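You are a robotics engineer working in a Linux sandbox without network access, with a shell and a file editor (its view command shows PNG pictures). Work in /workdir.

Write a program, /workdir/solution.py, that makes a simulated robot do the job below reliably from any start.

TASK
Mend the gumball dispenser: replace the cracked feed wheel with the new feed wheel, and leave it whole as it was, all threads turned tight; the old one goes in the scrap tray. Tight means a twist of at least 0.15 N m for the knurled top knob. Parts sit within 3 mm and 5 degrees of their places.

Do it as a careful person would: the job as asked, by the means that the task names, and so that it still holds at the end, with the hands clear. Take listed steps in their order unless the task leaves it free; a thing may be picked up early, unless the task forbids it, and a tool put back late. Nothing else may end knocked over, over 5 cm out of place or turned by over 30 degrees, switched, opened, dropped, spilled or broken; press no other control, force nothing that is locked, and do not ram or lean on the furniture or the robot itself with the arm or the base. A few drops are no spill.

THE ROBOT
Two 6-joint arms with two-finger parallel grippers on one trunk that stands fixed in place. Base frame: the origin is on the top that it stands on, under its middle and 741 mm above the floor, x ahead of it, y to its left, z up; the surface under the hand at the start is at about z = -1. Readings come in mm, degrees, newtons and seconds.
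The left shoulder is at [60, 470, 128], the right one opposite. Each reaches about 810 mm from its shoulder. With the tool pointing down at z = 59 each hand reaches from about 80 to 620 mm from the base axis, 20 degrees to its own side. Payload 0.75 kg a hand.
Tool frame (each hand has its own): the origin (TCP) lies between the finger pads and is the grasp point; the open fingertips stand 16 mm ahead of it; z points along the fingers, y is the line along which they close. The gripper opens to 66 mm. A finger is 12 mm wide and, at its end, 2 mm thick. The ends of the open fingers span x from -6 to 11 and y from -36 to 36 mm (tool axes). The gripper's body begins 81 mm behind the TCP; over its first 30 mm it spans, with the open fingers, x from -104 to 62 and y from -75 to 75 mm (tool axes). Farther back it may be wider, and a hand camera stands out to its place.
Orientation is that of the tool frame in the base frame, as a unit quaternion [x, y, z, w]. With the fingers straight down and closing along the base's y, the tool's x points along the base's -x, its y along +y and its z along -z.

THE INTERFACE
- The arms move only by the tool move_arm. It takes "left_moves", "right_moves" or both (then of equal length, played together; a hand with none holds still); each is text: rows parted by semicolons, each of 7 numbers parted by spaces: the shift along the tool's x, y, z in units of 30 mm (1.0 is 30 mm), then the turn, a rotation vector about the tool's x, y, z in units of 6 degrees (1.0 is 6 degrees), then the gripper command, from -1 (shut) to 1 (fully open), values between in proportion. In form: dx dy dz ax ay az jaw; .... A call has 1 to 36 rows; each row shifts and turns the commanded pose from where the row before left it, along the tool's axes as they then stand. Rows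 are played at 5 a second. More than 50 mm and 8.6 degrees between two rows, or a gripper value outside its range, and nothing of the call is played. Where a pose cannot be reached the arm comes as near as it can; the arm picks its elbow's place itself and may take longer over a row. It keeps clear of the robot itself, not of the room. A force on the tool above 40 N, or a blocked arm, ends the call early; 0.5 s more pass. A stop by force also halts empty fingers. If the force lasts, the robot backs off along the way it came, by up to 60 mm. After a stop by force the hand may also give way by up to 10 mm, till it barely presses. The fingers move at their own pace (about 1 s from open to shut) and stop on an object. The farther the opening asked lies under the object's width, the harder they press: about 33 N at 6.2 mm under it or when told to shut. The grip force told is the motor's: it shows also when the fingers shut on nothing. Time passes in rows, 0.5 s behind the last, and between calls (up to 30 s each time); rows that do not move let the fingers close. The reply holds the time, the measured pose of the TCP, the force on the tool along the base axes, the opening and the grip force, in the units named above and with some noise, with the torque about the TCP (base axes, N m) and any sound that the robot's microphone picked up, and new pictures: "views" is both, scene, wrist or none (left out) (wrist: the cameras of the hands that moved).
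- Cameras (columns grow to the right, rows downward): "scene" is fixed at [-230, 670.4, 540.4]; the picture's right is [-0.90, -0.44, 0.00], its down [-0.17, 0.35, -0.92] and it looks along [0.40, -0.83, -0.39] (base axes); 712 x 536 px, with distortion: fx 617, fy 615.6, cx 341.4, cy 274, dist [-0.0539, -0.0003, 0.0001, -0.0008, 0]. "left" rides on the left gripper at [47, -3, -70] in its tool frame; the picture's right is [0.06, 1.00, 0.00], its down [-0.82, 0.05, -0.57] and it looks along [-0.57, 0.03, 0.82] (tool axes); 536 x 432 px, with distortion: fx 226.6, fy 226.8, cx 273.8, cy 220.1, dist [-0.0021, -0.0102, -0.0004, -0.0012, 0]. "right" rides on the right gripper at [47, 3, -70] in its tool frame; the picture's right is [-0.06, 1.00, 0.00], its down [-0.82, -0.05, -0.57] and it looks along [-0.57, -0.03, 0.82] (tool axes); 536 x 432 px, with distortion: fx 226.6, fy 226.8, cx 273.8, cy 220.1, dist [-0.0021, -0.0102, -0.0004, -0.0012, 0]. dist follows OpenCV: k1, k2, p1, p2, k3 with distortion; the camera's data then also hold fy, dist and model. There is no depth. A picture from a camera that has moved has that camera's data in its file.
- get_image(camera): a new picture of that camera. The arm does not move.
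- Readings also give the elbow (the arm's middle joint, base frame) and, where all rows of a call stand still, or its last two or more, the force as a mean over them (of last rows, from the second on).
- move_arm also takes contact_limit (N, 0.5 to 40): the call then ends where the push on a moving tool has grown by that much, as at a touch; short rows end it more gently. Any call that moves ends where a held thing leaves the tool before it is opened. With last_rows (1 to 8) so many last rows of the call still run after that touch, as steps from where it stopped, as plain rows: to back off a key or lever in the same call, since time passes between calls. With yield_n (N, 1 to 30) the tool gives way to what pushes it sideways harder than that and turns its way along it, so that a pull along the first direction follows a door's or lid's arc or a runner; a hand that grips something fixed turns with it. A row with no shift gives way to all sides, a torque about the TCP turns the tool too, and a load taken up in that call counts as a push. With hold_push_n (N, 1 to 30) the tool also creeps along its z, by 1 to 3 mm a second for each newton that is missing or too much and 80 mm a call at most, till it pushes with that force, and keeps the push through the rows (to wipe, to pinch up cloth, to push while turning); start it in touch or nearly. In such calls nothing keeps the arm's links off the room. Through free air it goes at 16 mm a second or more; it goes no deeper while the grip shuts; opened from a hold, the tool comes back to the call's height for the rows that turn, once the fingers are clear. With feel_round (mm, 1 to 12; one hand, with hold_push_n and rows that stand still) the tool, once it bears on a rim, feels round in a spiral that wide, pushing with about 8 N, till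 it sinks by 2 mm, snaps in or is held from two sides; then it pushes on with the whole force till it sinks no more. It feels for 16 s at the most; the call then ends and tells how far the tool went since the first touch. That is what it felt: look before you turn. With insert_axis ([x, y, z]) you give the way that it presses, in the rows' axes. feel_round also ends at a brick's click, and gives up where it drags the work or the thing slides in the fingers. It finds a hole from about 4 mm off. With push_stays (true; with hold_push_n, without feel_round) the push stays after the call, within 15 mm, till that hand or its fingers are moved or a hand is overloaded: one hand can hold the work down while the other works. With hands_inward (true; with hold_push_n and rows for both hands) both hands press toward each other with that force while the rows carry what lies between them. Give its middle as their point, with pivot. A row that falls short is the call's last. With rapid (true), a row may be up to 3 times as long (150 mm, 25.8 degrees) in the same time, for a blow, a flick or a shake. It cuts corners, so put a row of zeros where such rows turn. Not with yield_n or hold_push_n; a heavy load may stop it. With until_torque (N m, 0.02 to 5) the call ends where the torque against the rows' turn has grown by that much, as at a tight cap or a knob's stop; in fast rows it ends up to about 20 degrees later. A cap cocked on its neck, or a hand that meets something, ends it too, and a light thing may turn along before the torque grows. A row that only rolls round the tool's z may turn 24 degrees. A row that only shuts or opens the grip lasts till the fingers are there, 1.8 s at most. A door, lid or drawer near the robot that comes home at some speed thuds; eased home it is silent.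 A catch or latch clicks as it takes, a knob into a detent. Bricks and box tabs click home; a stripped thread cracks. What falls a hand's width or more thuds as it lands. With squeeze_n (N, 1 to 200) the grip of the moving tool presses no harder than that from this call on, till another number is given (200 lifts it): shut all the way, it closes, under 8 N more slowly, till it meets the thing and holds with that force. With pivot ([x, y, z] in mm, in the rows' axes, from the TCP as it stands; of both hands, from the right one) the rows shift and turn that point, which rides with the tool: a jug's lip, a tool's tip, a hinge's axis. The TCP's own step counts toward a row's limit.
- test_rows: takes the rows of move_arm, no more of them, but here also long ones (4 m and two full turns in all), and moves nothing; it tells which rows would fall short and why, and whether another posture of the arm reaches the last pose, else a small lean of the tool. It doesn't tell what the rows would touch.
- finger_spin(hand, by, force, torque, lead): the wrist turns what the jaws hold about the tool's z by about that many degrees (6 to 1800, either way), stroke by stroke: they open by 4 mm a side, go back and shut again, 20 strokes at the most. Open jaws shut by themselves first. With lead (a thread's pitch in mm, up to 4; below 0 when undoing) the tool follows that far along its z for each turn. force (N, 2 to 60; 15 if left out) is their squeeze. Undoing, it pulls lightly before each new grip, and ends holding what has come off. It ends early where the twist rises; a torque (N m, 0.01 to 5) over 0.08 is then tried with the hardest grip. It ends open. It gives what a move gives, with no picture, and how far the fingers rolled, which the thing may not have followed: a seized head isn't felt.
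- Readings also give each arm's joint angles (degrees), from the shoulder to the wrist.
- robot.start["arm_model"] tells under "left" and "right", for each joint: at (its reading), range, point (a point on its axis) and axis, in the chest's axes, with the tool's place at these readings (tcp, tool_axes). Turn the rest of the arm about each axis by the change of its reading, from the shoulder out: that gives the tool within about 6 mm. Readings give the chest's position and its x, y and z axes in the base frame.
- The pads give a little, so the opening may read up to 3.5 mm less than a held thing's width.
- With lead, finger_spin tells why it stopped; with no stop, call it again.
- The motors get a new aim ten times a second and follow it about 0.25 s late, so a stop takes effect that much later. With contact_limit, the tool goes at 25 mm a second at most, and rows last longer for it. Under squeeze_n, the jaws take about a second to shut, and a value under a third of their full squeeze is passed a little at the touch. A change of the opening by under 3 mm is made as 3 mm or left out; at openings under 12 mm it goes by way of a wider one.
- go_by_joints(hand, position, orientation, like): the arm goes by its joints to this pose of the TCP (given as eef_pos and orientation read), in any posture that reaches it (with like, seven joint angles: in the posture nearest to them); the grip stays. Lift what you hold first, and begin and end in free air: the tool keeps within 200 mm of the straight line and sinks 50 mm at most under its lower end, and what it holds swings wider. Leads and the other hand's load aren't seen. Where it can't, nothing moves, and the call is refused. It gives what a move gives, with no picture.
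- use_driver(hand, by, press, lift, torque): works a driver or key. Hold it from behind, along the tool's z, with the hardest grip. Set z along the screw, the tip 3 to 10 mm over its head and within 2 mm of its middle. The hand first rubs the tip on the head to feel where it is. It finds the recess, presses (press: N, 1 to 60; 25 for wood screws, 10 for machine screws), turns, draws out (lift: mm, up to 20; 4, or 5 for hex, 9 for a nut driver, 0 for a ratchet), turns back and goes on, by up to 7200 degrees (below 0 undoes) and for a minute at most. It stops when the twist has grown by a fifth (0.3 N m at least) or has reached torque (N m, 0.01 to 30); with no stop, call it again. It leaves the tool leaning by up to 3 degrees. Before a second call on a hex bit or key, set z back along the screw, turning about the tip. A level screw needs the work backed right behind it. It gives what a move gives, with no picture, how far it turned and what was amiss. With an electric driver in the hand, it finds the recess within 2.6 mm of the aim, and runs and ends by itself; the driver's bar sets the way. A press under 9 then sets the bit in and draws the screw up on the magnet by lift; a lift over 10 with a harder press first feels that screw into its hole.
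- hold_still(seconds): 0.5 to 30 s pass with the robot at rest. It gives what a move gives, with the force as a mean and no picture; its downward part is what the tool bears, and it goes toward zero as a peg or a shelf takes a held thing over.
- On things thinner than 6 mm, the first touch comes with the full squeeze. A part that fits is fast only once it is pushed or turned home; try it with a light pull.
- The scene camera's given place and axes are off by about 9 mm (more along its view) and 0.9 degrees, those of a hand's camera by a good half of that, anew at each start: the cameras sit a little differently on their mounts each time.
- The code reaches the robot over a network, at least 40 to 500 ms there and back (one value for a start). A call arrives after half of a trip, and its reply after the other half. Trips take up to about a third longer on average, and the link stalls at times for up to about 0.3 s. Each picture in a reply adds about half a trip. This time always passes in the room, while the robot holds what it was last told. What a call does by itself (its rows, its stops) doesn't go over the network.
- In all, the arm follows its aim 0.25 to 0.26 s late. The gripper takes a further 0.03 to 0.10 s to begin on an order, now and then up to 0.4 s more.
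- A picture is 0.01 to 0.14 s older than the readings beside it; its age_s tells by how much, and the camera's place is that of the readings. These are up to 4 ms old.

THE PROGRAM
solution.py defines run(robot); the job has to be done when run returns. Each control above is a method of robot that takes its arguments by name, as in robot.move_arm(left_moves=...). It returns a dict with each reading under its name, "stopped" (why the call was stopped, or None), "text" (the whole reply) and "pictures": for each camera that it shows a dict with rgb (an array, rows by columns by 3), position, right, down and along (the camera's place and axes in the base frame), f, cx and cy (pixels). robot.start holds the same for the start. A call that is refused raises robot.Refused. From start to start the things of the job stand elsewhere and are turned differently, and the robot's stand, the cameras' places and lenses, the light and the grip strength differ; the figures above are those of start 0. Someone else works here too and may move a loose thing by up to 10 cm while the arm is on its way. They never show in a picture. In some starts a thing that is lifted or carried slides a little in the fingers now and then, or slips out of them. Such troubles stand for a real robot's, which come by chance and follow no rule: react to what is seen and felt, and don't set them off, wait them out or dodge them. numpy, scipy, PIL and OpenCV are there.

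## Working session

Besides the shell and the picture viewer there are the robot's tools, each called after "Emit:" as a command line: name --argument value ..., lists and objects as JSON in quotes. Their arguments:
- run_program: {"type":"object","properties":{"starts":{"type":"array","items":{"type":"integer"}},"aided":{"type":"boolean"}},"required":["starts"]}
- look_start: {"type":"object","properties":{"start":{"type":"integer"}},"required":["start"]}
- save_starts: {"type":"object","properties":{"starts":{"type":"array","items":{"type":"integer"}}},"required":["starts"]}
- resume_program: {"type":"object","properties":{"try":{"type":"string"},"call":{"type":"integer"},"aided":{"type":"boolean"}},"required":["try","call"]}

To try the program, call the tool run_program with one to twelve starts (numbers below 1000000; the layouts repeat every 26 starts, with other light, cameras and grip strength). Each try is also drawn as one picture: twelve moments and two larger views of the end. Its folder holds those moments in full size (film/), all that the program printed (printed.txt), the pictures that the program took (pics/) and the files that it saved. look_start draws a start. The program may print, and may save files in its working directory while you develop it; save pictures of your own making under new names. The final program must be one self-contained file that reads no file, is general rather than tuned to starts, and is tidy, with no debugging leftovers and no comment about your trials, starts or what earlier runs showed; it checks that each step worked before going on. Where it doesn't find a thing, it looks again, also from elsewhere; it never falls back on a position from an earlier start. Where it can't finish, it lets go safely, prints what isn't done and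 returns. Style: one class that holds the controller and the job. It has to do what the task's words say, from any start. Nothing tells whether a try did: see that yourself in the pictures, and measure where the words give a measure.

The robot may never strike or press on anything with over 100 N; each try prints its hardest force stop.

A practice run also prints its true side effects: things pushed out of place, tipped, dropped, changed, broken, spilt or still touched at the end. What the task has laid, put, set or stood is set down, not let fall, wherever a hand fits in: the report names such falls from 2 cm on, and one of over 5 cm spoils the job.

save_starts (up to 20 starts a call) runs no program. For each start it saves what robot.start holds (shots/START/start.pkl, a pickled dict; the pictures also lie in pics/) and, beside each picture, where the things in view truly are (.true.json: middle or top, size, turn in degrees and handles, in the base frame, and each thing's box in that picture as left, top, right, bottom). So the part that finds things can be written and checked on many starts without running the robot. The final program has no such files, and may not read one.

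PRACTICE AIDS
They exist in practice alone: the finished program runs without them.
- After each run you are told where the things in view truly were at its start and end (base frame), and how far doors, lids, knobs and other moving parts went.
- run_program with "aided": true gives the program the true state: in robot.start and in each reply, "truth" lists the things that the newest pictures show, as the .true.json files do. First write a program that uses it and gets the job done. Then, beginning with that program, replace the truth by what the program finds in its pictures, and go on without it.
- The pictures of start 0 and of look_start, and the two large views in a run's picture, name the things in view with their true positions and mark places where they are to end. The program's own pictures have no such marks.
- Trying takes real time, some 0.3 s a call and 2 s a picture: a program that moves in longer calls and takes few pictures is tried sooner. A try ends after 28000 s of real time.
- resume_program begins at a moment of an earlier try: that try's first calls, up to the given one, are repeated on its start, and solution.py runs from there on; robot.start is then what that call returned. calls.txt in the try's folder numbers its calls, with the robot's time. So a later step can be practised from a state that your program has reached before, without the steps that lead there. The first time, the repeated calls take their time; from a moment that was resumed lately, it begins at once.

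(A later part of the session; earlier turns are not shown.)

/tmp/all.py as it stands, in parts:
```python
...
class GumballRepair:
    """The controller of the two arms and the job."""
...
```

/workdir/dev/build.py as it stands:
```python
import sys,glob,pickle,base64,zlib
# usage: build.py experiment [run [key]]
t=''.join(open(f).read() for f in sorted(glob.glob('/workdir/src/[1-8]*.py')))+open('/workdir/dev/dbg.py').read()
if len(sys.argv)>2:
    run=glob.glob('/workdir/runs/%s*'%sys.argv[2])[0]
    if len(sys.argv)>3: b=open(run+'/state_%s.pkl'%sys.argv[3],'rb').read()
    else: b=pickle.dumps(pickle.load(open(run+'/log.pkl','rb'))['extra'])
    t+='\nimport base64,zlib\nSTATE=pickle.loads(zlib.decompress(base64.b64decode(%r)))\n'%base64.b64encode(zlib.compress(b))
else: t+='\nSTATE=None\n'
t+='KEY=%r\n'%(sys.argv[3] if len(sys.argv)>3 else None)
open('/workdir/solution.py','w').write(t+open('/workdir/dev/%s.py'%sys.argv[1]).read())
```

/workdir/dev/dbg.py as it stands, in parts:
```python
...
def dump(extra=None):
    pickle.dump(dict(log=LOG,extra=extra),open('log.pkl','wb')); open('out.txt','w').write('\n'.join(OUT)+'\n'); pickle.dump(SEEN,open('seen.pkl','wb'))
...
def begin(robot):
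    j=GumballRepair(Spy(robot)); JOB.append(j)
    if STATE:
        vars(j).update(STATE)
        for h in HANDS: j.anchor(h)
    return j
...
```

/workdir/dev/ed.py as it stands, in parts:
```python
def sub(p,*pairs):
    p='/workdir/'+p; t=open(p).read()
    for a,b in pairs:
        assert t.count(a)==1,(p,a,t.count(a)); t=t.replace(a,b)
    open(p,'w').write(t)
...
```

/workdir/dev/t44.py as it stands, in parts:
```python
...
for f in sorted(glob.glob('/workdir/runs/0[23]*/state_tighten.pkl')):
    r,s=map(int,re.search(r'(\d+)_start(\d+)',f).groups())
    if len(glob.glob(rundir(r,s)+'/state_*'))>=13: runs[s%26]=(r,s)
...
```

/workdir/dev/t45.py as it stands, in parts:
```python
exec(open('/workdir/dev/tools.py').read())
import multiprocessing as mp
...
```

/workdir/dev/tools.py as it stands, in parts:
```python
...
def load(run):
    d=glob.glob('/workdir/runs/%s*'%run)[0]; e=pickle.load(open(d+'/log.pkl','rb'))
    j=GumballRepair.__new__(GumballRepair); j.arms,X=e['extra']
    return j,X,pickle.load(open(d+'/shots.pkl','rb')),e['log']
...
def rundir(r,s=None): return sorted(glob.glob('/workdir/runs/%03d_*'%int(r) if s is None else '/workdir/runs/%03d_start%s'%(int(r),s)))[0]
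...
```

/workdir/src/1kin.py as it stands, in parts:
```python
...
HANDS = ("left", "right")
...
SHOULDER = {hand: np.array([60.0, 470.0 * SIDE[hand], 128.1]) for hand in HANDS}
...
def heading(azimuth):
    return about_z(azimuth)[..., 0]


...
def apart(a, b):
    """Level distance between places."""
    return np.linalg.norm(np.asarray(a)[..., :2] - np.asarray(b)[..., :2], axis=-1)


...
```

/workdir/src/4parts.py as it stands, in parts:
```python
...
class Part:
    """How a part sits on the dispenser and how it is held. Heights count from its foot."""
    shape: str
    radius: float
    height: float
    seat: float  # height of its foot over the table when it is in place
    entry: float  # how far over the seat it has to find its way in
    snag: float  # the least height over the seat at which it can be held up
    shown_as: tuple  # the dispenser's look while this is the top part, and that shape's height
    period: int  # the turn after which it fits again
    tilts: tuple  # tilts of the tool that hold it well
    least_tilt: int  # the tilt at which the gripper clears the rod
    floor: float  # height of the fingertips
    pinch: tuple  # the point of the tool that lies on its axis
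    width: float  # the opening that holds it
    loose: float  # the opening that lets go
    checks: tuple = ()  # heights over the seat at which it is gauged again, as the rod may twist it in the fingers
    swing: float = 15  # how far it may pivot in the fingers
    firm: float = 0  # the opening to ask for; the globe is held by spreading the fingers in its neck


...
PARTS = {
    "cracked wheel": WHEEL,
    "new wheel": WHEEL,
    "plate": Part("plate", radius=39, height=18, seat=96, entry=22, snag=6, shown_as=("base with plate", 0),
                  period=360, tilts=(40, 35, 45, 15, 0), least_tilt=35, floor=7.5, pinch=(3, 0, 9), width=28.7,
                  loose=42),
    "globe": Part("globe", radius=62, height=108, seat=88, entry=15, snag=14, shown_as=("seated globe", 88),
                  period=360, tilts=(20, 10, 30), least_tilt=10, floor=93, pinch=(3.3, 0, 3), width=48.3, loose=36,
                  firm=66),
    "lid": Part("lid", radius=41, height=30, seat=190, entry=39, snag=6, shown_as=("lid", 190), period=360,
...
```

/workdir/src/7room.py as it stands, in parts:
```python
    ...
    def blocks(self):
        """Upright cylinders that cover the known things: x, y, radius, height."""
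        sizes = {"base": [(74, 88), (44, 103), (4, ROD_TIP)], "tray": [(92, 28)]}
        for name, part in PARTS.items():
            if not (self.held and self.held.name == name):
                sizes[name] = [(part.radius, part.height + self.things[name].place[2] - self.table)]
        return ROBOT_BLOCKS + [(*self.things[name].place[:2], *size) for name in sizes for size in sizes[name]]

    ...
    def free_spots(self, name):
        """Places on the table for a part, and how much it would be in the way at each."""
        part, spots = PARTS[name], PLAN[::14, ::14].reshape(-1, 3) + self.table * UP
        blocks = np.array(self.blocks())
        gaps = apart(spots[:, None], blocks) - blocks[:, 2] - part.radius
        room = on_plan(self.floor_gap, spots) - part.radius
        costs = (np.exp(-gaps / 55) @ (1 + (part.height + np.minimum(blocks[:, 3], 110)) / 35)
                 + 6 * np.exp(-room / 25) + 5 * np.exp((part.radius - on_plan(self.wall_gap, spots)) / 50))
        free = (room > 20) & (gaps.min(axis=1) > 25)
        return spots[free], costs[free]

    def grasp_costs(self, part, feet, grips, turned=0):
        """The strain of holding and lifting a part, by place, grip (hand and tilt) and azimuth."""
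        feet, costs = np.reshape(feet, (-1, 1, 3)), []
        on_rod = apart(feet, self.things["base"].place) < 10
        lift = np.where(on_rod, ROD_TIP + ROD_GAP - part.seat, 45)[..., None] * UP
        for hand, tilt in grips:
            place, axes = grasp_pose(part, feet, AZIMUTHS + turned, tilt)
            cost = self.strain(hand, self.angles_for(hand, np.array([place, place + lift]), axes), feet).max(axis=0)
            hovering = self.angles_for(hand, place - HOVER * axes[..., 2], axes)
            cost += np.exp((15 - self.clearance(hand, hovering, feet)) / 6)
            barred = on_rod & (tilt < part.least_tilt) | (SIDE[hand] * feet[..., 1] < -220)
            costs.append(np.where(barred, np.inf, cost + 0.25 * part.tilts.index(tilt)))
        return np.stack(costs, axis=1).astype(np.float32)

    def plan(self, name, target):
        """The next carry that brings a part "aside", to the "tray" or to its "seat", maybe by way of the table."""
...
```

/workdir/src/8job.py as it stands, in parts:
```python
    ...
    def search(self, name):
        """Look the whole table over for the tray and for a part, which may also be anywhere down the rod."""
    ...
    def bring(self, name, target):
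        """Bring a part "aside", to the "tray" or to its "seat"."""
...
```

Emit:
run_program --starts '[844,871,898,925,952,979,1006,1033,1060,1087,1114,1141]' --aided true

```text
start 844: the program ran to its end; ended at 1297 s after 661 calls; force stops 0; side effects: none; picture: runs/049_start844/film.png
truly, at the start (base frame, mm): red machine base middle [182.0, -33.0, 109.0], turned -101.0 degrees; new feed wheel middle [121.0, -207.0, 9.0], turned -174.0 degrees; brush plate middle [185.0, -34.0, 99.0], turned -101.0 degrees; gumball globe middle [185.0, -34.0, 136.0], turned -101.0 degrees; globe lid middle [185.0, -34.0, 199.0], turned -101.0 degrees; knurled top knob middle [185.0, -34.0, 223.0], turned -101.0 degrees; cracked feed wheel middle [185.0, -34.0, 97.0], turned -101.0 degrees; scrap tray top [134.0, 236.0, -2.0], turned -9.0 degrees; gumball refill jar middle [388.0, 304.0, 59.0], turned -89.0 degrees; scrap tray middle [134.0, 236.0, 8.0], turned -99.0 degrees; leaflet middle [401.0, -376.0, 127.0], turned -93.0 degrees
truly, at the end (base frame, mm): red machine base middle [182.0, -34.0, 109.0], turned -101.0 degrees; new feed wheel middle [185.0, -34.0, 97.0], turned 139.0 degrees; brush plate middle [186.0, -35.0, 99.0], turned -100.0 degrees; gumball globe middle [184.0, -35.0, 136.0], turned -98.0 degrees; globe lid middle [185.0, -34.0, 199.0], turned -83.0 degrees; knurled top knob middle [185.0, -34.0, 223.0], turned 166.0 degrees; cracked feed wheel middle [133.0, 236.0, 13.0], turned -150.0 degrees; scrap tray top [134.0, 236.0, -2.0], turned -9.0 degrees; leaflet middle [401.0, -376.0, 127.0], turned -93.0 degrees; gumball refill jar middle [388.0, 304.0, 59.0], turned -89.0 degrees; scrap tray middle [134.0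, 236.0, 8.0], turned -99.0 degrees
The dispenser is mended.

start 871: the program ran to its end; ended at 1233 s after 663 calls; force stops 0; side effects: none; picture: runs/049_start871/film.png
truly, at the start (base frame, mm): red machine base middle [178.0, -16.0, 111.0], turned -71.0 degrees; new feed wheel middle [70.0, -324.0, 12.0], turned 136.0 degrees; brush plate middle [180.0, -15.0, 102.0], turned -71.0 degrees; gumball globe middle [180.0, -15.0, 139.0], turned -71.0 degrees; globe lid middle [180.0, -15.0, 202.0], turned -71.0 degrees; knurled top knob middle [180.0, -15.0, 226.0], turned -71.0 degrees; cracked feed wheel middle [180.0, -15.0, 100.0], turned -71.0 degrees; scrap tray top [131.0, 202.0, 1.0], turned 40.0 degrees; leaflet middle [417.0, -404.0, 130.0], turned -95.0 degrees; scrap tray middle [131.0, 202.0, 11.0], turned -50.0 degrees; gumball refill jar middle [410.0, 371.0, 62.0], turned -88.0 degrees
truly, at the end (base frame, mm): red machine base middle [179.0, -16.0, 111.0], turned -71.0 degrees; new feed wheel middle [180.0, -16.0, 100.0], turned -69.0 degrees; brush plate middle [181.0, -15.0, 102.0], turned -74.0 degrees; gumball globe middle [182.0, -15.0, 139.0], turned -72.0 degrees; globe lid middle [181.0, -15.0, 202.0], turned -72.0 degrees; knurled top knob middle [181.0, -16.0, 226.0], turned -30.0 degrees; cracked feed wheel middle [130.0, 202.0, 16.0], turned -120.0 degrees; scrap tray top [131.0, 202.0, 1.0], turned 40.0 degrees; leaflet middle [417.0, -404.0, 130.0], turned -95.0 degrees; gumball refill jar middle [410.0, 371.0, 62.0], turned -88.0 degrees; scrap tray middle [131.0, 202.0, 11.0], turned -50.0 degrees
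The dispenser is mended.

start 898: the program ran to its end; ended at 1147 s after 630 calls; force stops 0; side effects: none; picture: runs/049_start898/film.png
truly, at the start (base frame, mm): red machine base middle [261.0, -152.0, 114.0], turned -131.0 degrees; new feed wheel middle [115.0, -278.0, 15.0], turned -111.0 degrees; brush plate middle [263.0, -154.0, 105.0], turned -131.0 degrees; gumball globe middle [263.0, -154.0, 142.0], turned -131.0 degrees; globe lid middle [263.0, -154.0, 205.0], turned -131.0 degrees; knurled top knob middle [263.0, -154.0, 229.0], turned -131.0 degrees; cracked feed wheel middle [263.0, -154.0, 103.0], turned -131.0 degrees; scrap tray top [211.0, 159.0, 4.0], turned -21.0 degrees; gumball refill jar middle [460.0, 382.0, 65.0], turned -83.0 degrees; leaflet middle [510.0, -389.0, 132.0], turned -81.0 degrees
truly, at the end (base frame, mm): red machine base middle [262.0, -151.0, 114.0], turned -131.0 degrees; new feed wheel middle [263.0, -153.0, 103.0], turned -131.0 degrees; brush plate middle [263.0, -152.0, 105.0], turned -131.0 degrees; gumball globe middle [265.0, -152.0, 142.0], turned -131.0 degrees; globe lid middle [264.0, -153.0, 205.0], turned -133.0 degrees; knurled top knob middle [264.0, -153.0, 229.0], turned 144.0 degrees; cracked feed wheel middle [212.0, 164.0, 19.0], turned -30.0 degrees; scrap tray top [211.0, 159.0, 4.0], turned -21.0 degrees; gumball refill jar middle [460.0, 382.0, 65.0], turned -83.0 degrees; leaflet middle [510.0, -389.0, 132.0], turned -81.0 degrees; scrap tray middle [211.0, 159.0, 14.0], turned -111.0 degrees
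The dispenser is mended.

start 925: the program ran to its end; ended at 1606 s after 733 calls; force stops 0; side effects: none; picture: runs/049_start925/film.png
truly, at the start (base frame, mm): red machine base middle [278.0, -35.0, 110.0], turned -130.0 degrees; new feed wheel middle [57.0, -157.0, 11.0], turned 21.0 degrees; brush plate middle [280.0, -36.0, 101.0], turned -130.0 degrees; gumball globe middle [280.0, -36.0, 138.0], turned -130.0 degrees; globe lid middle [280.0, -36.0, 201.0], turned -130.0 degrees; knurled top knob middle [280.0, -36.0, 225.0], turned -130.0 degrees; cracked feed wheel middle [280.0, -36.0, 99.0], turned -130.0 degrees; scrap tray top [205.0, 230.0, 0.0], turned 14.0 degrees; scrap tray middle [205.0, 230.0, 10.0], turned -76.0 degrees; gumball refill jar middle [470.0, 365.0, 61.0], turned -84.0 degrees
truly, at the end (base frame, mm): red machine base middle [278.0, -35.0, 110.0], turned -130.0 degrees; new feed wheel middle [280.0, -37.0, 99.0], turned -129.0 degrees; brush plate middle [281.0, -36.0, 101.0], turned -131.0 degrees; gumball globe middle [281.0, -36.0, 138.0], turned -126.0 degrees; globe lid middle [280.0, -37.0, 201.0], turned -42.0 degrees; knurled top knob middle [280.0, -37.0, 225.0], turned -19.0 degrees; cracked feed wheel middle [205.0, 230.0, 15.0], turned 170.0 degrees; scrap tray top [205.0, 230.0, 0.0], turned 14.0 degrees; leaflet middle [455.0, -429.0, 129.0], turned -89.0 degrees; gumball refill jar middle [470.0, 365.0, 61.0], turned -84.0 degrees; scrap tray middle [205.0, 230.0, 10.0], turned -76.0 degrees
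Trouble: the plate is not in line with the outlet.
The dispenser is mended.

start 952: the program ran to its end; ended at 1230 s after 626 calls; force stops 0; side effects: none; picture: runs/049_start952/film.png
truly, at the start (base frame, mm): red machine base middle [143.0, -92.0, 111.0], turned -25.0 degrees; new feed wheel middle [196.0, -245.0, 12.0], turned 107.0 degrees; brush plate middle [144.0, -90.0, 102.0], turned -25.0 degrees; gumball globe middle [144.0, -90.0, 139.0], turned -25.0 degrees; globe lid middle [144.0, -90.0, 202.0], turned -25.0 degrees; knurled top knob middle [144.0, -90.0, 226.0], turned -25.0 degrees; cracked feed wheel middle [144.0, -90.0, 100.0], turned -25.0 degrees; scrap tray top [152.0, 110.0, 1.0], turned -34.0 degrees; leaflet middle [395.0, -420.0, 129.0], turned -83.0 degrees; gumball refill jar middle [445.0, 371.0, 62.0], turned -85.0 degrees
truly, at the end (base frame, mm): red machine base middle [144.0, -92.0, 111.0], turned -25.0 degrees; new feed wheel middle [145.0, -90.0, 100.0], turned 95.0 degrees; brush plate middle [145.0, -89.0, 102.0], turned -25.0 degrees; gumball globe middle [145.0, -89.0, 139.0], turned -24.0 degrees; globe lid middle [145.0, -91.0, 202.0], turned -24.0 degrees; knurled top knob middle [145.0, -90.0, 226.0], turned -133.0 degrees; cracked feed wheel middle [152.0, 110.0, 16.0], turned -110.0 degrees; scrap tray top [152.0, 110.0, 1.0], turned -34.0 degrees; leaflet middle [395.0, -420.0, 129.0], turned -83.0 degrees; gumball refill jar middle [445.0, 371.0, 62.0], turned -85.0 degrees
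The dispenser is mended.

start 979: the program ran to its end; ended at 1442 s after 714 calls; force stops 0; side effects: none; picture: runs/049_start979/film.png
truly, at the start (base frame, mm): red machine base middle [144.0, -116.0, 106.0], turned -80.0 degrees; new feed wheel middle [108.0, -312.0, 7.0], turned -125.0 degrees; brush plate middle [146.0, -115.0, 97.0], turned -80.0 degrees; gumball globe middle [146.0, -115.0, 134.0], turned -80.0 degrees; globe lid middle [146.0, -115.0, 197.0], turned -80.0 degrees; knurled top knob middle [146.0, -115.0, 221.0], turned -80.0 degrees; scrap tray top [43.0, 198.0, -4.0], turned -6.0 degrees; leaflet middle [458.0, -469.0, 125.0], turned -76.0 degrees; gumball refill jar middle [418.0, 333.0, 57.0], turned -84.0 degrees
truly, at the end (base frame, mm): red machine base middle [144.0, -115.0, 106.0], turned -80.0 degrees; new feed wheel middle [147.0, -115.0, 95.0], turned -80.0 degrees; brush plate middle [147.0, -116.0, 97.0], turned -80.0 degrees; gumball globe middle [147.0, -114.0, 134.0], turned -80.0 degrees; globe lid middle [147.0, -114.0, 197.0], turned -87.0 degrees; knurled top knob middle [146.0, -115.0, 221.0], turned -71.0 degrees; cracked feed wheel middle [41.0, 199.0, 11.0], turned 171.0 degrees; scrap tray top [43.0, 198.0, -4.0], turned -6.0 degrees; leaflet middle [458.0, -469.0, 125.0], turned -76.0 degrees; gumball refill jar middle [418.0, 333.0, 57.0], turned -84.0 degrees
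Trouble: the arm stopped short: stopped in row 26 (right hand): the held thing left the tool; the commanded pose is now the measured one.
The dispenser is mended.

start 1006: the program ran to its end; ended at 1293 s after 646 calls; force stops 0; side effects: none; picture: runs/049_start1006/film.png
truly, at the start (base frame, mm): red machine base middle [274.0, -73.0, 112.0], turned -106.0 degrees; new feed wheel middle [35.0, -231.0, 13.0], turned -123.0 degrees; brush plate middle [276.0, -73.0, 103.0], turned -106.0 degrees; gumball globe middle [276.0, -73.0, 140.0], turned -106.0 degrees; globe lid middle [276.0, -73.0, 203.0], turned -106.0 degrees; knurled top knob middle [276.0, -73.0, 227.0], turned -106.0 degrees; cracked feed wheel middle [276.0, -73.0, 101.0], turned -106.0 degrees; scrap tray top [244.0, 199.0, 2.0], turned 4.0 degrees; scrap tray middle [244.0, 199.0, 12.0], turned -86.0 degrees; gumball refill jar middle [504.0, 295.0, 63.0], turned -94.0 degrees
truly, at the end (base frame, mm): red machine base middle [274.0, -72.0, 112.0], turned -106.0 degrees; new feed wheel middle [276.0, -73.0, 101.0], turned 13.0 degrees; brush plate middle [277.0, -74.0, 103.0], turned -109.0 degrees; gumball globe middle [277.0, -72.0, 140.0], turned -106.0 degrees; globe lid middle [276.0, -73.0, 203.0], turned -106.0 degrees; knurled top knob middle [277.0, -73.0, 227.0], turned 95.0 degrees; cracked feed wheel middle [242.0, 198.0, 17.0], turned 155.0 degrees; scrap tray top [244.0, 198.0, 2.0], turned 4.0 degrees; leaflet middle [413.0, -496.0, 130.0], turned -101.0 degrees; gumball refill jar middle [504.0, 295.0, 63.0], turned -94.0 degrees; scrap tray middle [244.0, 198.0, 12.0], turned -86.0 degrees
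The dispenser is mended.

start 1033: the program ran to its end; ended at 2344 s after 1248 calls; force stops 0; side effects: none; picture: runs/049_start1033/film.png
truly, at the start (base frame, mm): red machine base middle [169.0, -33.0, 108.0], turned -168.0 degrees; new feed wheel middle [69.0, -279.0, 9.0], turned -141.0 degrees; brush plate middle [170.0, -35.0, 99.0], turned -168.0 degrees; gumball globe middle [170.0, -35.0, 136.0], turned -168.0 degrees; globe lid middle [170.0, -35.0, 199.0], turned -168.0 degrees; knurled top knob middle [170.0, -35.0, 223.0], turned -168.0 degrees; cracked feed wheel middle [170.0, -35.0, 97.0], turned -168.0 degrees; scrap tray top [97.0, 155.0, -2.0], turned -2.0 degrees; leaflet middle [428.0, -331.0, 127.0], turned -77.0 degrees; scrap tray middle [97.0, 155.0, 8.0], turned -92.0 degrees; gumball refill jar middle [493.0, 361.0, 59.0], turned -89.0 degrees
truly, at the end (base frame, mm): red machine base middle [171.0, -32.0, 108.0], turned -169.0 degrees; new feed wheel middle [171.0, -35.0, 97.0], turned 69.0 degrees; brush plate middle [171.0, -35.0, 99.0], turned -169.0 degrees; gumball globe middle [170.0, -34.0, 136.0], turned -170.0 degrees; globe lid middle [172.0, -34.0, 199.0], turned -169.0 degrees; knurled top knob middle [172.0, -34.0, 223.0], turned 16.0 degrees; cracked feed wheel middle [98.0, 153.0, 13.0], turned 153.0 degrees; scrap tray top [97.0, 155.0, -2.0], turned -2.0 degrees; leaflet middle [428.0, -331.0, 127.0], turned -77.0 degrees; gumball refill jar middle [493.0, 361.0, 59.0], turned -89.0 degrees
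Trouble: the plate has turned under the globe.
The dispenser is mended.

start 1060: the program ran to its end; ended at 1431 s after 629 calls; force stops 0; side effects: none; picture: runs/049_start1060/film.png
truly, at the start (base frame, mm): red machine base middle [130.0, -150.0, 109.0], turned -68.0 degrees; new feed wheel middle [220.0, -314.0, 10.0], turned 78.0 degrees; brush plate middle [132.0, -149.0, 100.0], turned -68.0 degrees; gumball globe middle [132.0, -149.0, 137.0], turned -68.0 degrees; globe lid middle [132.0, -149.0, 200.0], turned -68.0 degrees; knurled top knob middle [132.0, -149.0, 223.0], turned -68.0 degrees; leaflet middle [455.0, -412.0, 127.0], turned -83.0 degrees; gumball refill jar middle [482.0, 360.0, 60.0], turned -91.0 degrees
truly, at the end (base frame, mm): red machine base middle [130.0, -148.0, 109.0], turned -69.0 degrees; new feed wheel middle [132.0, -146.0, 98.0], turned 51.0 degrees; brush plate middle [131.0, -145.0, 100.0], turned -70.0 degrees; gumball globe middle [132.0, -147.0, 137.0], turned -69.0 degrees; globe lid middle [132.0, -147.0, 199.0], turned -68.0 degrees; knurled top knob middle [132.0, -147.0, 223.0], turned -110.0 degrees; cracked feed wheel middle [55.0, 188.0, 14.0], turned 172.0 degrees; leaflet middle [455.0, -412.0, 127.0], turned -83.0 degrees; gumball refill jar middle [482.0, 360.0, 60.0], turned -91.0 degrees
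The dispenser is mended.

start 1087: the program ran to its end; ended at 1222 s after 641 calls; force stops 0; side effects: none; picture: runs/049_start1087/film.png
truly, at the start (base frame, mm): red machine base middle [181.0, -45.0, 114.0], turned -42.0 degrees; new feed wheel middle [65.0, -264.0, 15.0], turned 47.0 degrees; brush plate middle [182.0, -44.0, 105.0], turned -42.0 degrees; gumball globe middle [182.0, -44.0, 142.0], turned -42.0 degrees; globe lid middle [182.0, -44.0, 205.0], turned -42.0 degrees; knurled top knob middle [182.0, -44.0, 229.0], turned -42.0 degrees; cracked feed wheel middle [182.0, -44.0, 103.0], turned -42.0 degrees; scrap tray top [-1.0, 209.0, 4.0], turned 21.0 degrees; leaflet middle [343.0, -351.0, 132.0], turned -86.0 degrees; gumball refill jar middle [403.0, 366.0, 65.0], turned -86.0 degrees; scrap tray middle [-1.0, 209.0, 14.0], turned -69.0 degrees
truly, at the end (base frame, mm): red machine base middle [181.0, -46.0, 114.0], turned -42.0 degrees; new feed wheel middle [181.0, -44.0, 103.0], turned 77.0 degrees; brush plate middle [181.0, -43.0, 105.0], turned -41.0 degrees; gumball globe middle [182.0, -44.0, 142.0], turned -42.0 degrees; globe lid middle [182.0, -44.0, 205.0], turned -44.0 degrees; knurled top knob middle [182.0, -44.0, 229.0], turned 173.0 degrees; cracked feed wheel middle [0.0, 210.0, 19.0], turned 78.0 degrees; scrap tray top [-1.0, 209.0, 4.0], turned 21.0 degrees; leaflet middle [343.0, -351.0, 132.0], turned -86.0 degrees; gumball refill jar middle [403.0, 366.0, 65.0], turned -86.0 degrees
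The dispenser is mended.

start 1114: the program ran to its end; ended at 1144 s after 632 calls; force stops 0; side effects: none; picture: runs/049_start1114/film.png
truly, at the start (base frame, mm): red machine base middle [213.0, 36.0, 110.0], turned -15.0 degrees; new feed wheel middle [110.0, -149.0, 11.0], turned -80.0 degrees; brush plate middle [213.0, 39.0, 101.0], turned -15.0 degrees; gumball globe middle [213.0, 39.0, 138.0], turned -15.0 degrees; globe lid middle [213.0, 39.0, 201.0], turned -15.0 degrees; knurled top knob middle [213.0, 39.0, 225.0], turned -15.0 degrees; cracked feed wheel middle [213.0, 39.0, 99.0], turned -15.0 degrees; scrap tray top [157.0, 280.0, 0.0], turned 45.0 degrees; leaflet middle [445.0, -304.0, 129.0], turned -66.0 degrees; scrap tray middle [157.0, 280.0, 10.0], turned -45.0 degrees; gumball refill jar middle [417.0, 433.0, 61.0], turned -83.0 degrees
truly, at the end (base frame, mm): red machine base middle [212.0, 35.0, 110.0], turned -15.0 degrees; new feed wheel middle [213.0, 37.0, 99.0], turned -135.0 degrees; brush plate middle [214.0, 38.0, 101.0], turned -15.0 degrees; gumball globe middle [213.0, 37.0, 138.0], turned -15.0 degrees; globe lid middle [213.0, 38.0, 201.0], turned -17.0 degrees; knurled top knob middle [213.0, 38.0, 225.0], turned -69.0 degrees; cracked feed wheel middle [155.0, 280.0, 15.0], turned -45.0 degrees; scrap tray top [157.0, 280.0, 0.0], turned 45.0 degrees; gumball refill jar middle [417.0, 433.0, 61.0], turned -83.0 degrees; leaflet middle [445.0, -304.0, 129.0], turned -66.0 degrees; scrap tray middle [157.0, 280.0, 10.0], turned -45.0 degrees
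The dispenser is mended.

start 1141: the program ran to its end; ended at 1348 s after 716 calls; force stops 0; side effects: none; picture: runs/049_start1141/film.png
truly, at the start (base frame, mm): red machine base middle [165.0, -59.0, 112.0], turned -19.0 degrees; new feed wheel middle [20.0, -240.0, 13.0], turned -144.0 degrees; brush plate middle [166.0, -57.0, 103.0], turned -19.0 degrees; gumball globe middle [166.0, -57.0, 140.0], turned -19.0 degrees; globe lid middle [166.0, -57.0, 203.0], turned -19.0 degrees; knurled top knob middle [166.0, -57.0, 227.0], turned -19.0 degrees; cracked feed wheel middle [166.0, -57.0, 101.0], turned -19.0 degrees; scrap tray top [207.0, 265.0, 2.0], turned -31.0 degrees; scrap tray middle [207.0, 265.0, 12.0], turned -121.0 degrees; leaflet middle [366.0, -404.0, 131.0], turned -79.0 degrees; gumball refill jar middle [534.0, 303.0, 63.0], turned -94.0 degrees
truly, at the end (base frame, mm): red machine base middle [165.0, -59.0, 112.0], turned -19.0 degrees; new feed wheel middle [165.0, -57.0, 101.0], turned -140.0 degrees; brush plate middle [166.0, -59.0, 103.0], turned -19.0 degrees; gumball globe middle [166.0, -58.0, 140.0], turned -18.0 degrees; globe lid middle [166.0, -57.0, 203.0], turned -19.0 degrees; knurled top knob middle [166.0, -57.0, 227.0], turned 92.0 degrees; cracked feed wheel middle [209.0, 265.0, 17.0], turned 150.0 degrees; scrap tray top [207.0, 265.0, 2.0], turned -31.0 degrees; leaflet middle [366.0, -404.0, 131.0], turned -79.0 degrees; scrap tray middle [207.0, 265.0, 12.0], turned -121.0 degrees; gumball refill jar middle [534.0, 303.0, 63.0], turned -94.0 degrees
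Trouble: neither hand can carry the globe.
The dispenser is mended.
```

```bash
cd /workdir; python3 dev/sum.py 49 | cut -c1-220 | head -40; grep -n -B12 -A14 "neither hand" runs/049_start1141/out.txt | cut -c1-190; grep -A10 "STATE globe_aside" runs/049_start1141/out.txt | cut -c1-190
```

```text
844 t1297 n661 wheel+0 plate+1 gap 6.99 6.72 0.57 | -72 0 5 0 6 5 4 4 0 8 15 6 22 24 30 30
     MOVED 458 globe lid [403.  97.   9.] [407.  84.   9.] 0
     MOVED 459 globe lid [407.  84.   9.] [431.   2.   9.] 0
871 t1232 n663 wheel+2 plate-3 gap 6.24 6.64 0.81 | 89 5 4 8 7 5 -1 4 3 2 3 9 -6 18 20 27 26
     MOVED 518 knurled top knob [ -20. -208.    6.] [  21. -156.    6.] 0
     MOVED 519 knurled top knob [  21. -156.    6.] [  26. -150.    6.] 0
898 t1146 n630 wheel+0 plate+0 gap 6.01 6.24 0.19 |  3 1 1 6 1 3 5 5 5 3 9 23 22 23 24 33 37
     MOVED 403 gumball globe [482.  15.  54.] [481.  16.  94.] 0
     MOVED 406 gumball globe [481.  16.  94.] [ 232. -241.  321.] 0
925 t1605 n733 wheel+1 plate-1 gap 6.35 6.40 0.31 | -66 2 4 2 3 5 5 2 5 5 10 23 25 30
     [413] ..XX put_on Mishap('the plate is not in line with the outlet')
     [415] SEARCH plate
     MOVED 491 gumball globe [537. -43.  50.] [486. -73.  50.] 0
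952 t1230 n626 wheel+0 plate+0 gap 6.83 6.65 0.30 | -49 4 5 7 4 3 6 9 2 21 21 28 36
979 t1442 n714 wheel+0 plate+0 gap 6.57 6.59 0.43 | -22 2 7 4 4 6 12 21 23 26 30
     [112] ....XX play Mishap('the arm stopped short: stopped in row 26 (right hand): the held thing left the tool; the commanded pose 
     [114] SEARCH knob
1006 t1293 n646 wheel-1 plate-3 gap 6.54 6.75 0.06 |  3 3 0 4 2 0 4 1 2 3 4 14 17 21 21 28 28
1033 t2343 n1248 wheel-2 plate+0 gap 6.29 6.93 0.77 6.29 6.28 0.76 |  6 4 5 3 6 5 5 6 6 4 10 4 17 14 23 29 28  8 9 6 6 5 3 7 19 27 20 17 4 13 21 25 29
1060 t1430 n629 wheel+0 plate-1 gap 6.30 6.96 0.58 | -28 5 6 7 6 11 11 10 15 28 26 32 35
1087 t1221 n641 wheel-1 plate+1 gap 6.34 6.46 0.34 | -35 2 2 8 3 6 9 27 26 27 26 31 39
1114 t1143 n632 wheel+0 plate+0 gap 7.10 6.55 1.43 | -55 1 0 -3 -3 -1 1 3 1 13 16 16 21 26 28
1141 t1347 n716 wheel-1 plate+0 gap 5.90 6.96 -0.16 | -41 6 6 5 4 2 4 15 13 22 21 26 24 28 35
     [444] ..XX plan Mishap('neither hand can carry the globe')
     [446] SEARCH globe
     MOVED 441 gumball globe [542. 103.  52.] [564.  39.  52.] 0
89-[433] ..lower 1.35 12 side 1.55 lag 5.17 [ 5.2  8.8 12.4  0. ] F (4 6 9 14 -1) end [-0.1 -1.   1.4]
90-[438] ..match#52 base with plate 1 d [-0.3 -0.   0.8] yaw 0.34 s 0.71
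91-[438] ...match#53 plate 1 d [-0.3 -1.3  1.1] yaw -0.06 s 0.57
92-[438] ..skew plate 0.81 true 0.00
93-[438]    truth (base [165. -59. 112.] -19 0) (plate [166. -58. 103.] -19 0)
94-[438] === STATE globe_seat t 812.60
95-[438] .plan {hand:left tilt:30 azimuth:320 target:seat place:[162.9 -59.2  84.9] yaw:0.00 cost:9.94}
96-[441] ....match#54 globe 1 d [0.1 0.1 0.1] yaw -0.00 s 0.74
97-[443] ....match#55 globe 2 d [-0.  0.  0.] yaw -0.00 s 0.37
98-[443] ....match#56 globe 1 d [ 4.2  2.4 -0.7] yaw -0.00 s 0.74
99-[443] ....match#57 globe 1 d [ 2.5 -4.7  1.6] yaw 0.00 s 0.66
100-[443] ....match#58 globe 1 d [5.2 0.2 2.5] yaw -0.00 s 0.36
101:[444] ..XX plan Mishap('neither hand can carry the globe')
102-[444] CLEAR globe
103-[444]    truth (base [165. -59. 112.] -19 0) (globe [564.  39.  52.] 21 0)
104-[446] SEARCH globe
105-[472] found {yaw:39.99 place:[561.8  30.2  -1.8]} (new wheel plate)
106-[472]    truth (base [165. -59. 112.] -19 0) (globe [564.  39.  52.] 21 0)
107-[472] === STATE globe_seat t 883.90
108-[472] .plan {hand:left tilt:30 azimuth:320 target:seat place:[162.9 -59.2  84.9] yaw:0.00 cost:28.58}
109-[476] ....match#59 globe 1 d [ 1.1 -0.7 -0.2] yaw -0.00 s 0.75
110-[478] ....match#60 globe 2 d [-0.1  0.1  0.3] yaw 0.00 s 0.71
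111-[487] ..gauge#61 [57.3  0.1 96.9] d [ 0.1 -0.8  0.7] [ 0.1 -0.3 -0. ] lean 0.36 s 0.55 w 44.90
112-[493] ...match#62 base with plate 2 d [-0.3 -0.4  0.3] yaw -0.00 s 0.45
113-[495] ..gauge#63 [58.4 -0.9 96.2] d [ 1.1 -1.  -0.7] [ 0.3  0.5 -0.2] lean 1.08 s 0.54 w 45.10
114-[497] ..gauge#64 [58.6 -1.2 96.1] d [ 0.2 -0.3 -0.1] [ 0.1  0.1 -0.1] lean 0.21 s 0.56 w 45.10
115-[508] ..lower 0.85 11 side 1.37 lag 6.18 [ 6.2 10.1 14.   0. ] F (3 9 13 15 -3) end [-0.1 -1.6  0.9]
[166] === STATE globe_aside t 344.20
[166] .plan {hand:left tilt:30 azimuth:280 target:aside place:[540.   96.   -0.7] yaw:40.00 cost:16.24}
[172] ....match#14 seated globe 1 d [ 0.8 -0.1 -1.7] yaw -0.00 s 0.73
[174] ....match#15 seated globe 2 d [-0.   0.   0.1] yaw -0.01 s 0.72
[182] ..gauge#16 [59.2  0.  96.1] d [ 0.3  0.4 -0.1] [-0.1  0.2  0.1] lean 0.31 s 0.55 w 46.10
[185] ..gauge#17 [59.4 -0.2 96. ] d [ 0.2 -0.2 -0.1] [ 0.1  0.1 -0.1] lean 0.41 s 0.53 w 46.10
[194] ..lower -0.11 7 side 2.48 lag 3.86 [ 3.3  7.3 11.7 -0.2] F (3 3 10 13 3) end [ 2.2 -2.4 -0.3]
[199] ...match#18 globe 1 d [-2.1  1.2 -0.6] yaw -0.00 s 0.73
[199]    truth (base [165. -59. 112.] -19 0) (globe [542. 103.  52.] 21 0)
[199] === STATE plate_aside t 422.10
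[199] .plan {hand:left tilt:40 azimuth:230 target:aside place:[344.  404.   -0.7] yaw:220.00 cost:9.27}
```

```bash
cd /workdir && cat > dev/t46.py <<'E'
import warnings; warnings.simplefilter('ignore')
exec(open('/workdir/dev/tools.py').read())
import re
D={}
for f in sorted(glob.glob('/workdir/runs/0[234]*/state_new_seat.pkl')):
    r,s=map(int,re.search(r'(\d+)_start(\d+)',f).groups())
    if r<23: continue
    T=pickle.load(open(f,'rb'))['things']
    for n in ('knob','lid','globe','plate'): D.setdefault(n,[]).append(int(min(apart(T[n].place,SHOULDER[h]) for h in HANDS)))
j=GumballRepair.__new__(GumballRepair); vars(j).update(pickle.load(open(rundir(49,1141)+'/state_knob_aside.pkl','rb'))); j.wall_gap=j.wall_gap*0+500
for n in D:
    print(n,len(D[n]),np.percentile(D[n],[10,25,50,75,90,100]))
    P=replace(PARTS[n],tilts=tuple(sorted({*PARTS[n].tilts,40,45,50}))); d=np.arange(500,800,5); feet=SHOULDER['left']*[1,1,0]+d[:,None]*heading(-25)
    c=j.grasp_costs(P,feet,[('left',t) for t in P.tilts]).min(-1); print('  reach',{t:int(d[np.isfinite(c[:,i])].max()) for i,t in enumerate(P.tilts)})
E
python3 dev/t46.py; for r in 22 23 26 30 33 49; do python3 dev/sum.py $r | grep MOVED | awk '{print $3,$4}'; done | sort | uniq -c
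```

```text
knob 57 [226. 245. 268. 469. 528. 544.]
  reach {0: 590, 10: 620, 20: 655, 30: 695, 40: 725, 45: 735, 50: 745}
lid 57 [267.6 287.  493.  526.  556.8 601. ]
  reach {0: 585, 10: 615, 20: 655, 30: 690, 40: 725, 45: 740, 50: 750}
globe 57 [237.  272.  580.  605.  624.4 642. ]
  reach {10: 590, 20: 630, 30: 665, 40: 700, 45: 715, 50: 735}
plate 57 [232.6 248.  264.  304.  371.8 564. ]
  reach {0: 590, 15: 635, 35: 710, 40: 725, 45: 735, 50: 745}
      2 brush plate
      7 globe lid
      5 gumball globe
      5 knurled top
      2 new feed
```

```bash
cd /workdir && cat > dev/e22.py <<'E'
def run(robot):
    j=begin(robot); PARTS['globe'].tilts=(40,)
    try:
        j.bring('globe','seat'); j.bring('globe','aside'); j.bring('globe','seat')
    except Exception: print(traceback.format_exc()[-500:])
    finally: dump(); print('\n'.join(l[:150] for l in OUT if 'match' not in l))
E
python3 dev/build.py e22 049_start1141 globe_seat
```

```text
(no output)
```

Emit:
resume_program --try "049_start1141" --call 472 --aided true

```text
start 1141: the program ran to its end; ended at 1090 s after 117 calls; force stops 0; side effects: none; picture: runs/050_start1141/film.png
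truly, at the start (base frame, mm): red machine base middle [165.0, -59.0, 112.0], turned -19.0 degrees; new feed wheel middle [20.0, -240.0, 13.0], turned -144.0 degrees; brush plate middle [166.0, -57.0, 103.0], turned -19.0 degrees; gumball globe middle [166.0, -57.0, 140.0], turned -19.0 degrees; globe lid middle [166.0, -57.0, 203.0], turned -19.0 degrees; knurled top knob middle [166.0, -57.0, 227.0], turned -19.0 degrees; cracked feed wheel middle [166.0, -57.0, 101.0], turned -19.0 degrees; scrap tray top [207.0, 265.0, 2.0], turned -31.0 degrees; scrap tray middle [207.0, 265.0, 12.0], turned -121.0 degrees; leaflet middle [366.0, -404.0, 131.0], turned -79.0 degrees; gumball refill jar middle [534.0, 303.0, 63.0], turned -94.0 degrees
truly, at the end (base frame, mm): red machine base middle [165.0, -59.0, 112.0], turned -19.0 degrees; new feed wheel middle [165.0, -57.0, 101.0], turned -140.0 degrees; brush plate middle [166.0, -59.0, 103.0], turned -19.0 degrees; gumball globe middle [165.0, -58.0, 140.0], turned -21.0 degrees; globe lid middle [402.0, -8.0, 13.0], turned -56.0 degrees; knurled top knob middle [399.0, 156.0, 7.0], turned -156.0 degrees; cracked feed wheel middle [209.0, 265.0, 17.0], turned 150.0 degrees; scrap tray top [207.0, 265.0, 2.0], turned -31.0 degrees; leaflet middle [366.0, -404.0, 131.0], turned -79.0 degrees; scrap tray middle [207.0, 265.0, 12.0], turned -121.0 degrees
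[4] === STATE globe_seat t 887.20
[4] .plan {hand:left tilt:40 azimuth:320 target:seat place:[162.9 -59.2  84.9] yaw:0.00 cost:6.80}
[18] ..gauge#2 [77.3  0.5 85.9] d [3.7 0.3 0.8] [ 0.   0.5 -0. ] lean 1.67 s 0.63 w 48.50
[26] ..gauge#4 [77.5  1.5 86. ] d [0.2 1.1 0.1] [-0.4  0.   0.4] lean 1.01 s 0.60 w 49.00
[29] ..gauge#5 [77.9  1.4 85.8] d [ 0.4 -0.1 -0.2] [ 0.   0.2 -0. ] lean 0.31 s 0.61 w 49.00
[39] ..lower 1.39 10 side 1.51 lag 3.71 [ 3.   6.6 10.6 -0.2] F (3 4 12 14 -3) end [ 0.2 -1.   1.2]
[44]    truth (base [165. -59. 112.] -19 0) (globe [165. -59. 140.] -19 0)
[44] === STATE globe_aside t 967.70
[44] .plan {hand:left tilt:40 azimuth:280 target:aside place:[540.   68.   -0.7] yaw:30.21 cost:11.01}
[58] ..gauge#9 [76.2  0.8 87.4] d [2.7 0.6 3.2] [-0.2 -0.1  0.2] lean 0.49 s 0.43 w 46.10
[61] ..gauge#10 [75.6  1.2 87.7] d [-0.6  0.4  0.3] [-0.2 -0.3  0.1] lean 0.58 s 0.51 w 46.10
[71] ..lower -1.64 7 side 1.71 lag 3.75 [ 3.7  8.2 12.4 -0.2] F (2 6 6 10 -1) end [ 2.1 -1.1 -1.8]
[76]    truth (base [165. -59. 112.] -19 0) (globe [541.  79.  52.] 11 0)
[76] === STATE globe_seat t 1021.50
[76] .plan {hand:left tilt:40 azimuth:310 target:seat place:[163.7 -62.7  84.5] yaw:0.00 cost:6.04}
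[87] ..gauge#14 [76.3  0.5 87.2] d [3.3 0.5 1.6] [-0.2  0.1  0.2] lean 1.14 s 0.65 w 48.50
[95] ..gauge#16 [76.8  1.9 86.7] d [ 0.5  1.4 -0.6] [-0.5  0.2  0.4] lean 1.05 s 0.60 w 49.00
[102] ..settle True 6 [ 0.4  0.  -1.7]
[103] ..gauge#17 [77.2  1.9 86.5] d [ 0.4 -0.  -0.2] [-0.   0.2 -0. ] lean 0.28 s 0.63 w 49.20
[112] ..lower 1.29 9 side 1.60 lag 2.11 [ 2.1  4.6  8.6 -0.3] F (3 3 8 14 -3) end [ 0.4 -0.5  1. ]
[117]    truth (base [165. -59. 112.] -19 0) (globe [165. -58. 140.] -21 0)
```

```bash
cd /workdir && cat src/[1-8]*.py > /tmp/old.py && python3 - <<'E'
exec(open('dev/ed.py').read())
sub('src/4parts.py',('''    swing: float = 15''','''    easy_tilt: int = 90  # beyond this tilt it is held only to gain reach
    swing: float = 15'''),
('''tilts=(20, 10, 30), least_tilt=10, floor=93, pinch=(3.3, 0, 3), width=48.3, loose=36,
                  firm=66),''','''tilts=(20, 10, 30, 40), least_tilt=10, floor=93, pinch=(3.3, 0, 3), width=48.3, loose=36,
                  easy_tilt=30, firm=66),'''))
sub('src/7room.py',('''            barred = on_rod''','''            cost += 0.25 * part.tilts.index(tilt) + 6 * (tilt > part.easy_tilt)
            barred = on_rod'''),('np.inf, cost + 0.25 * part.tilts.index(tilt)))','np.inf, cost))'),
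('''and how much it would be in the way at each."""''','''and how much it would be in the way, or near the end of reach, at each."""'''),
('''        costs = (np.exp(-gaps / 55) @ (1 + (part.height + np.minimum(blocks[:, 3], 110)) / 35)
''','''        reach = np.minimum(*(apart(spots, SHOULDER[hand]) for hand in HANDS))
        costs = (np.exp(-gaps / 55) @ (1 + (part.height + blocks[:, 3].clip(0, 110)) / 35) + np.exp((reach - 600) / 12)
'''))
E
cat > dev/t47.py <<'E'
import warnings; warnings.simplefilter('ignore')
exec(open('/workdir/dev/tools.py').read())
import re,multiprocessing as mp
G={}; exec(open('/tmp/old.py').read(),G); Old=G['GumballRepair']
runs={}
for f in sorted(glob.glob('/workdir/runs/0[234]*/state_knob_aside.pkl')):
    r,s=map(int,re.search(r'(\d+)_start(\d+)',f).groups())
    if 'cracked wheel' in pickle.load(open(f,'rb'))['stack']: runs[s%26]=(r,s)
SEQ=[(n,'aside') for n in ('knob','lid','globe','plate')]+[('cracked wheel','tray')]+[(n,'seat') for n in ('new wheel','plate','globe','lid','knob')]
def one(rs):
    out='%2d'%(rs[1]%26)
    for C in (Old,GumballRepair):
        j=C.__new__(C); vars(j).update(pickle.load(open(rundir(*rs)+'/state_knob_aside.pkl','rb'))); y=pickle.load(open(rundir(*rs)+'/state_new_seat.pkl','rb'))['things']['base'].yaw
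        for n in ('base','plate','cracked wheel'): j.things[n].yaw=y
        out+=' |'
        for n,t in SEQ:
            for k in range(3):
                try: m=j.plan(n,t)
                except Exception: out+=' XX'; break
                if n in j.stack: j.stack.remove(n)
                if m.target=='seat': j.stack.append(n)
                j.things[n].place,j.things[n].yaw=m.place,m.yaw; out+=' '+'+'*k+'%d'%m.cost
                if n=='globe': out+='(%d'%m.tilt+(' %d)'%min(apart(m.place,SHOULDER[h]) for h in HANDS) if t=='aside' else ')')
                if m.target==t: break
    return out
with mp.Pool(2) as P: print('\n'.join(sorted(P.map(one,list(runs.values())))))
E
awk 'length>120' src/*.py; OMP_NUM_THREADS=1 timeout 570 python3 dev/t47.py
```

```text
 0 | 5 6 9(20 209) 7 3 2 2 2(20) 4 3 | 5 6 9(20 209) 7 3 2 2 2(20) 4 3
 1 | 4 5 10(30 414) 7 4 2 2 5(30) 3 1 | 4 5 10(30 414) 7 4 2 2 5(30) 3 1
 2 | 4 9 13(30 624) 6 4 4 4 6(30) 2 2 | 4 9 13(30 566) 6 4 4 4 5(30) 2 2
 3 | 5 6 13(30 584) 9 5 2 4 6(30) 3 3 | 5 6 13(30 584) 9 5 2 4 6(30) 3 3
 4 | 5 6 10(30 237) 7 3 3 3 4(30) 4 2 | 5 6 10(30 237) 7 3 3 3 4(30) 4 2
 5 | 5 7 13(30 623) 8 3 3 3 6(30) 4 3 | 5 7 14(30 230) 8 3 3 4 3(30) 4 3
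 6 | 6 8 12(30 599) 7 3 2 3 7(30) 3 4 | 6 8 13(30 591) 7 3 2 3 7(30) 3 4
 7 | 5 7 13(30 256) 7 2 3 4 4(30) 5 3 | 5 7 13(30 256) 7 2 3 4 4(30) 4 3
 8 | 5 6 11(30 505) 8 3 2 3 6(30) 4 3 | 5 6 11(30 505) 8 3 2 3 6(30) 4 3
 9 | 5 7 15(30 487) 7 3 2 4 6(30) 4 3 | 5 7 15(30 487) 7 3 2 4 6(30) 3 3
10 | 5 6 9(30 547) 6 3 3 3 6(30) 3 3 | 5 6 9(30 547) 6 3 3 3 6(30) 3 3
11 | 2 4 10(20 258) 7 2 6 3 1(20) 2 1 | 2 4 10(20 258) 7 2 6 3 1(20) 2 1
12 | 5 7 12(30 237) 8 3 3 3 4(30) 4 2 | 5 7 12(30 237) 8 3 3 3 4(30) 4 2
13 | 5 6 12(20 244) 7 3 3 3 3(20) 4 2 | 5 6 12(20 244) 7 3 3 3 3(20) 4 2
14 | 4 10 10(30 624) 10 5 3 6 6(30) 1 1 | 4 10 11(30 565) 10 5 3 6 5(30) 1 1
15 | 5 8 13(30 641) 7 3 3 6 7(30) 3 2 | 5 8 16(30 602) 7 3 3 6 6(30) 3 2
16 | 6 7 11(30 584) 7 4 4 3 6(30) 5 3 | 6 7 11(30 526) 7 4 4 3 6(30) 5 3
17 | 7 5 9(30 469) 7 4 2 4 5(30) 3 2 | 7 5 9(30 469) 7 4 2 4 5(30) 3 2
18 | 5 8 15(30 640) 7 4 2 3 6(30) 3 2 | 5 8 16(30 290) 8 4 2 4 7(30) 3 2
20 | 4 7 10(20 601) 7 4 3 4 4(20) 4 2 | 4 7 11(20 601) 7 4 3 4 4(20) 4 2
21 | 5 6 11(30 505) 11 3 2 4 6(30) 3 2 | 5 6 11(30 505) 11 3 2 4 6(30) 3 2
22 | 5 6 12(30 209) 8 2 3 3 5(30) 3 2 | 5 6 12(30 209) 8 2 3 3 5(30) 3 2
23 | 6 8 15(30 608) 9 3 2 4 10(30) 4 5 | 6 8 16(30 586) 9 3 2 4 10(30) 4 5
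24 | 4 5 8(20 581) 6 3 2 3 5(20) 3 2 | 4 5 8(20 561) 6 3 2 3 4(20) 3 2
25 | 5 8 17(30 526) 7 3 3 4 6(30) 5 2 | 5 8 11(20 581) 7 3 3 4 4(20) 6 2
```

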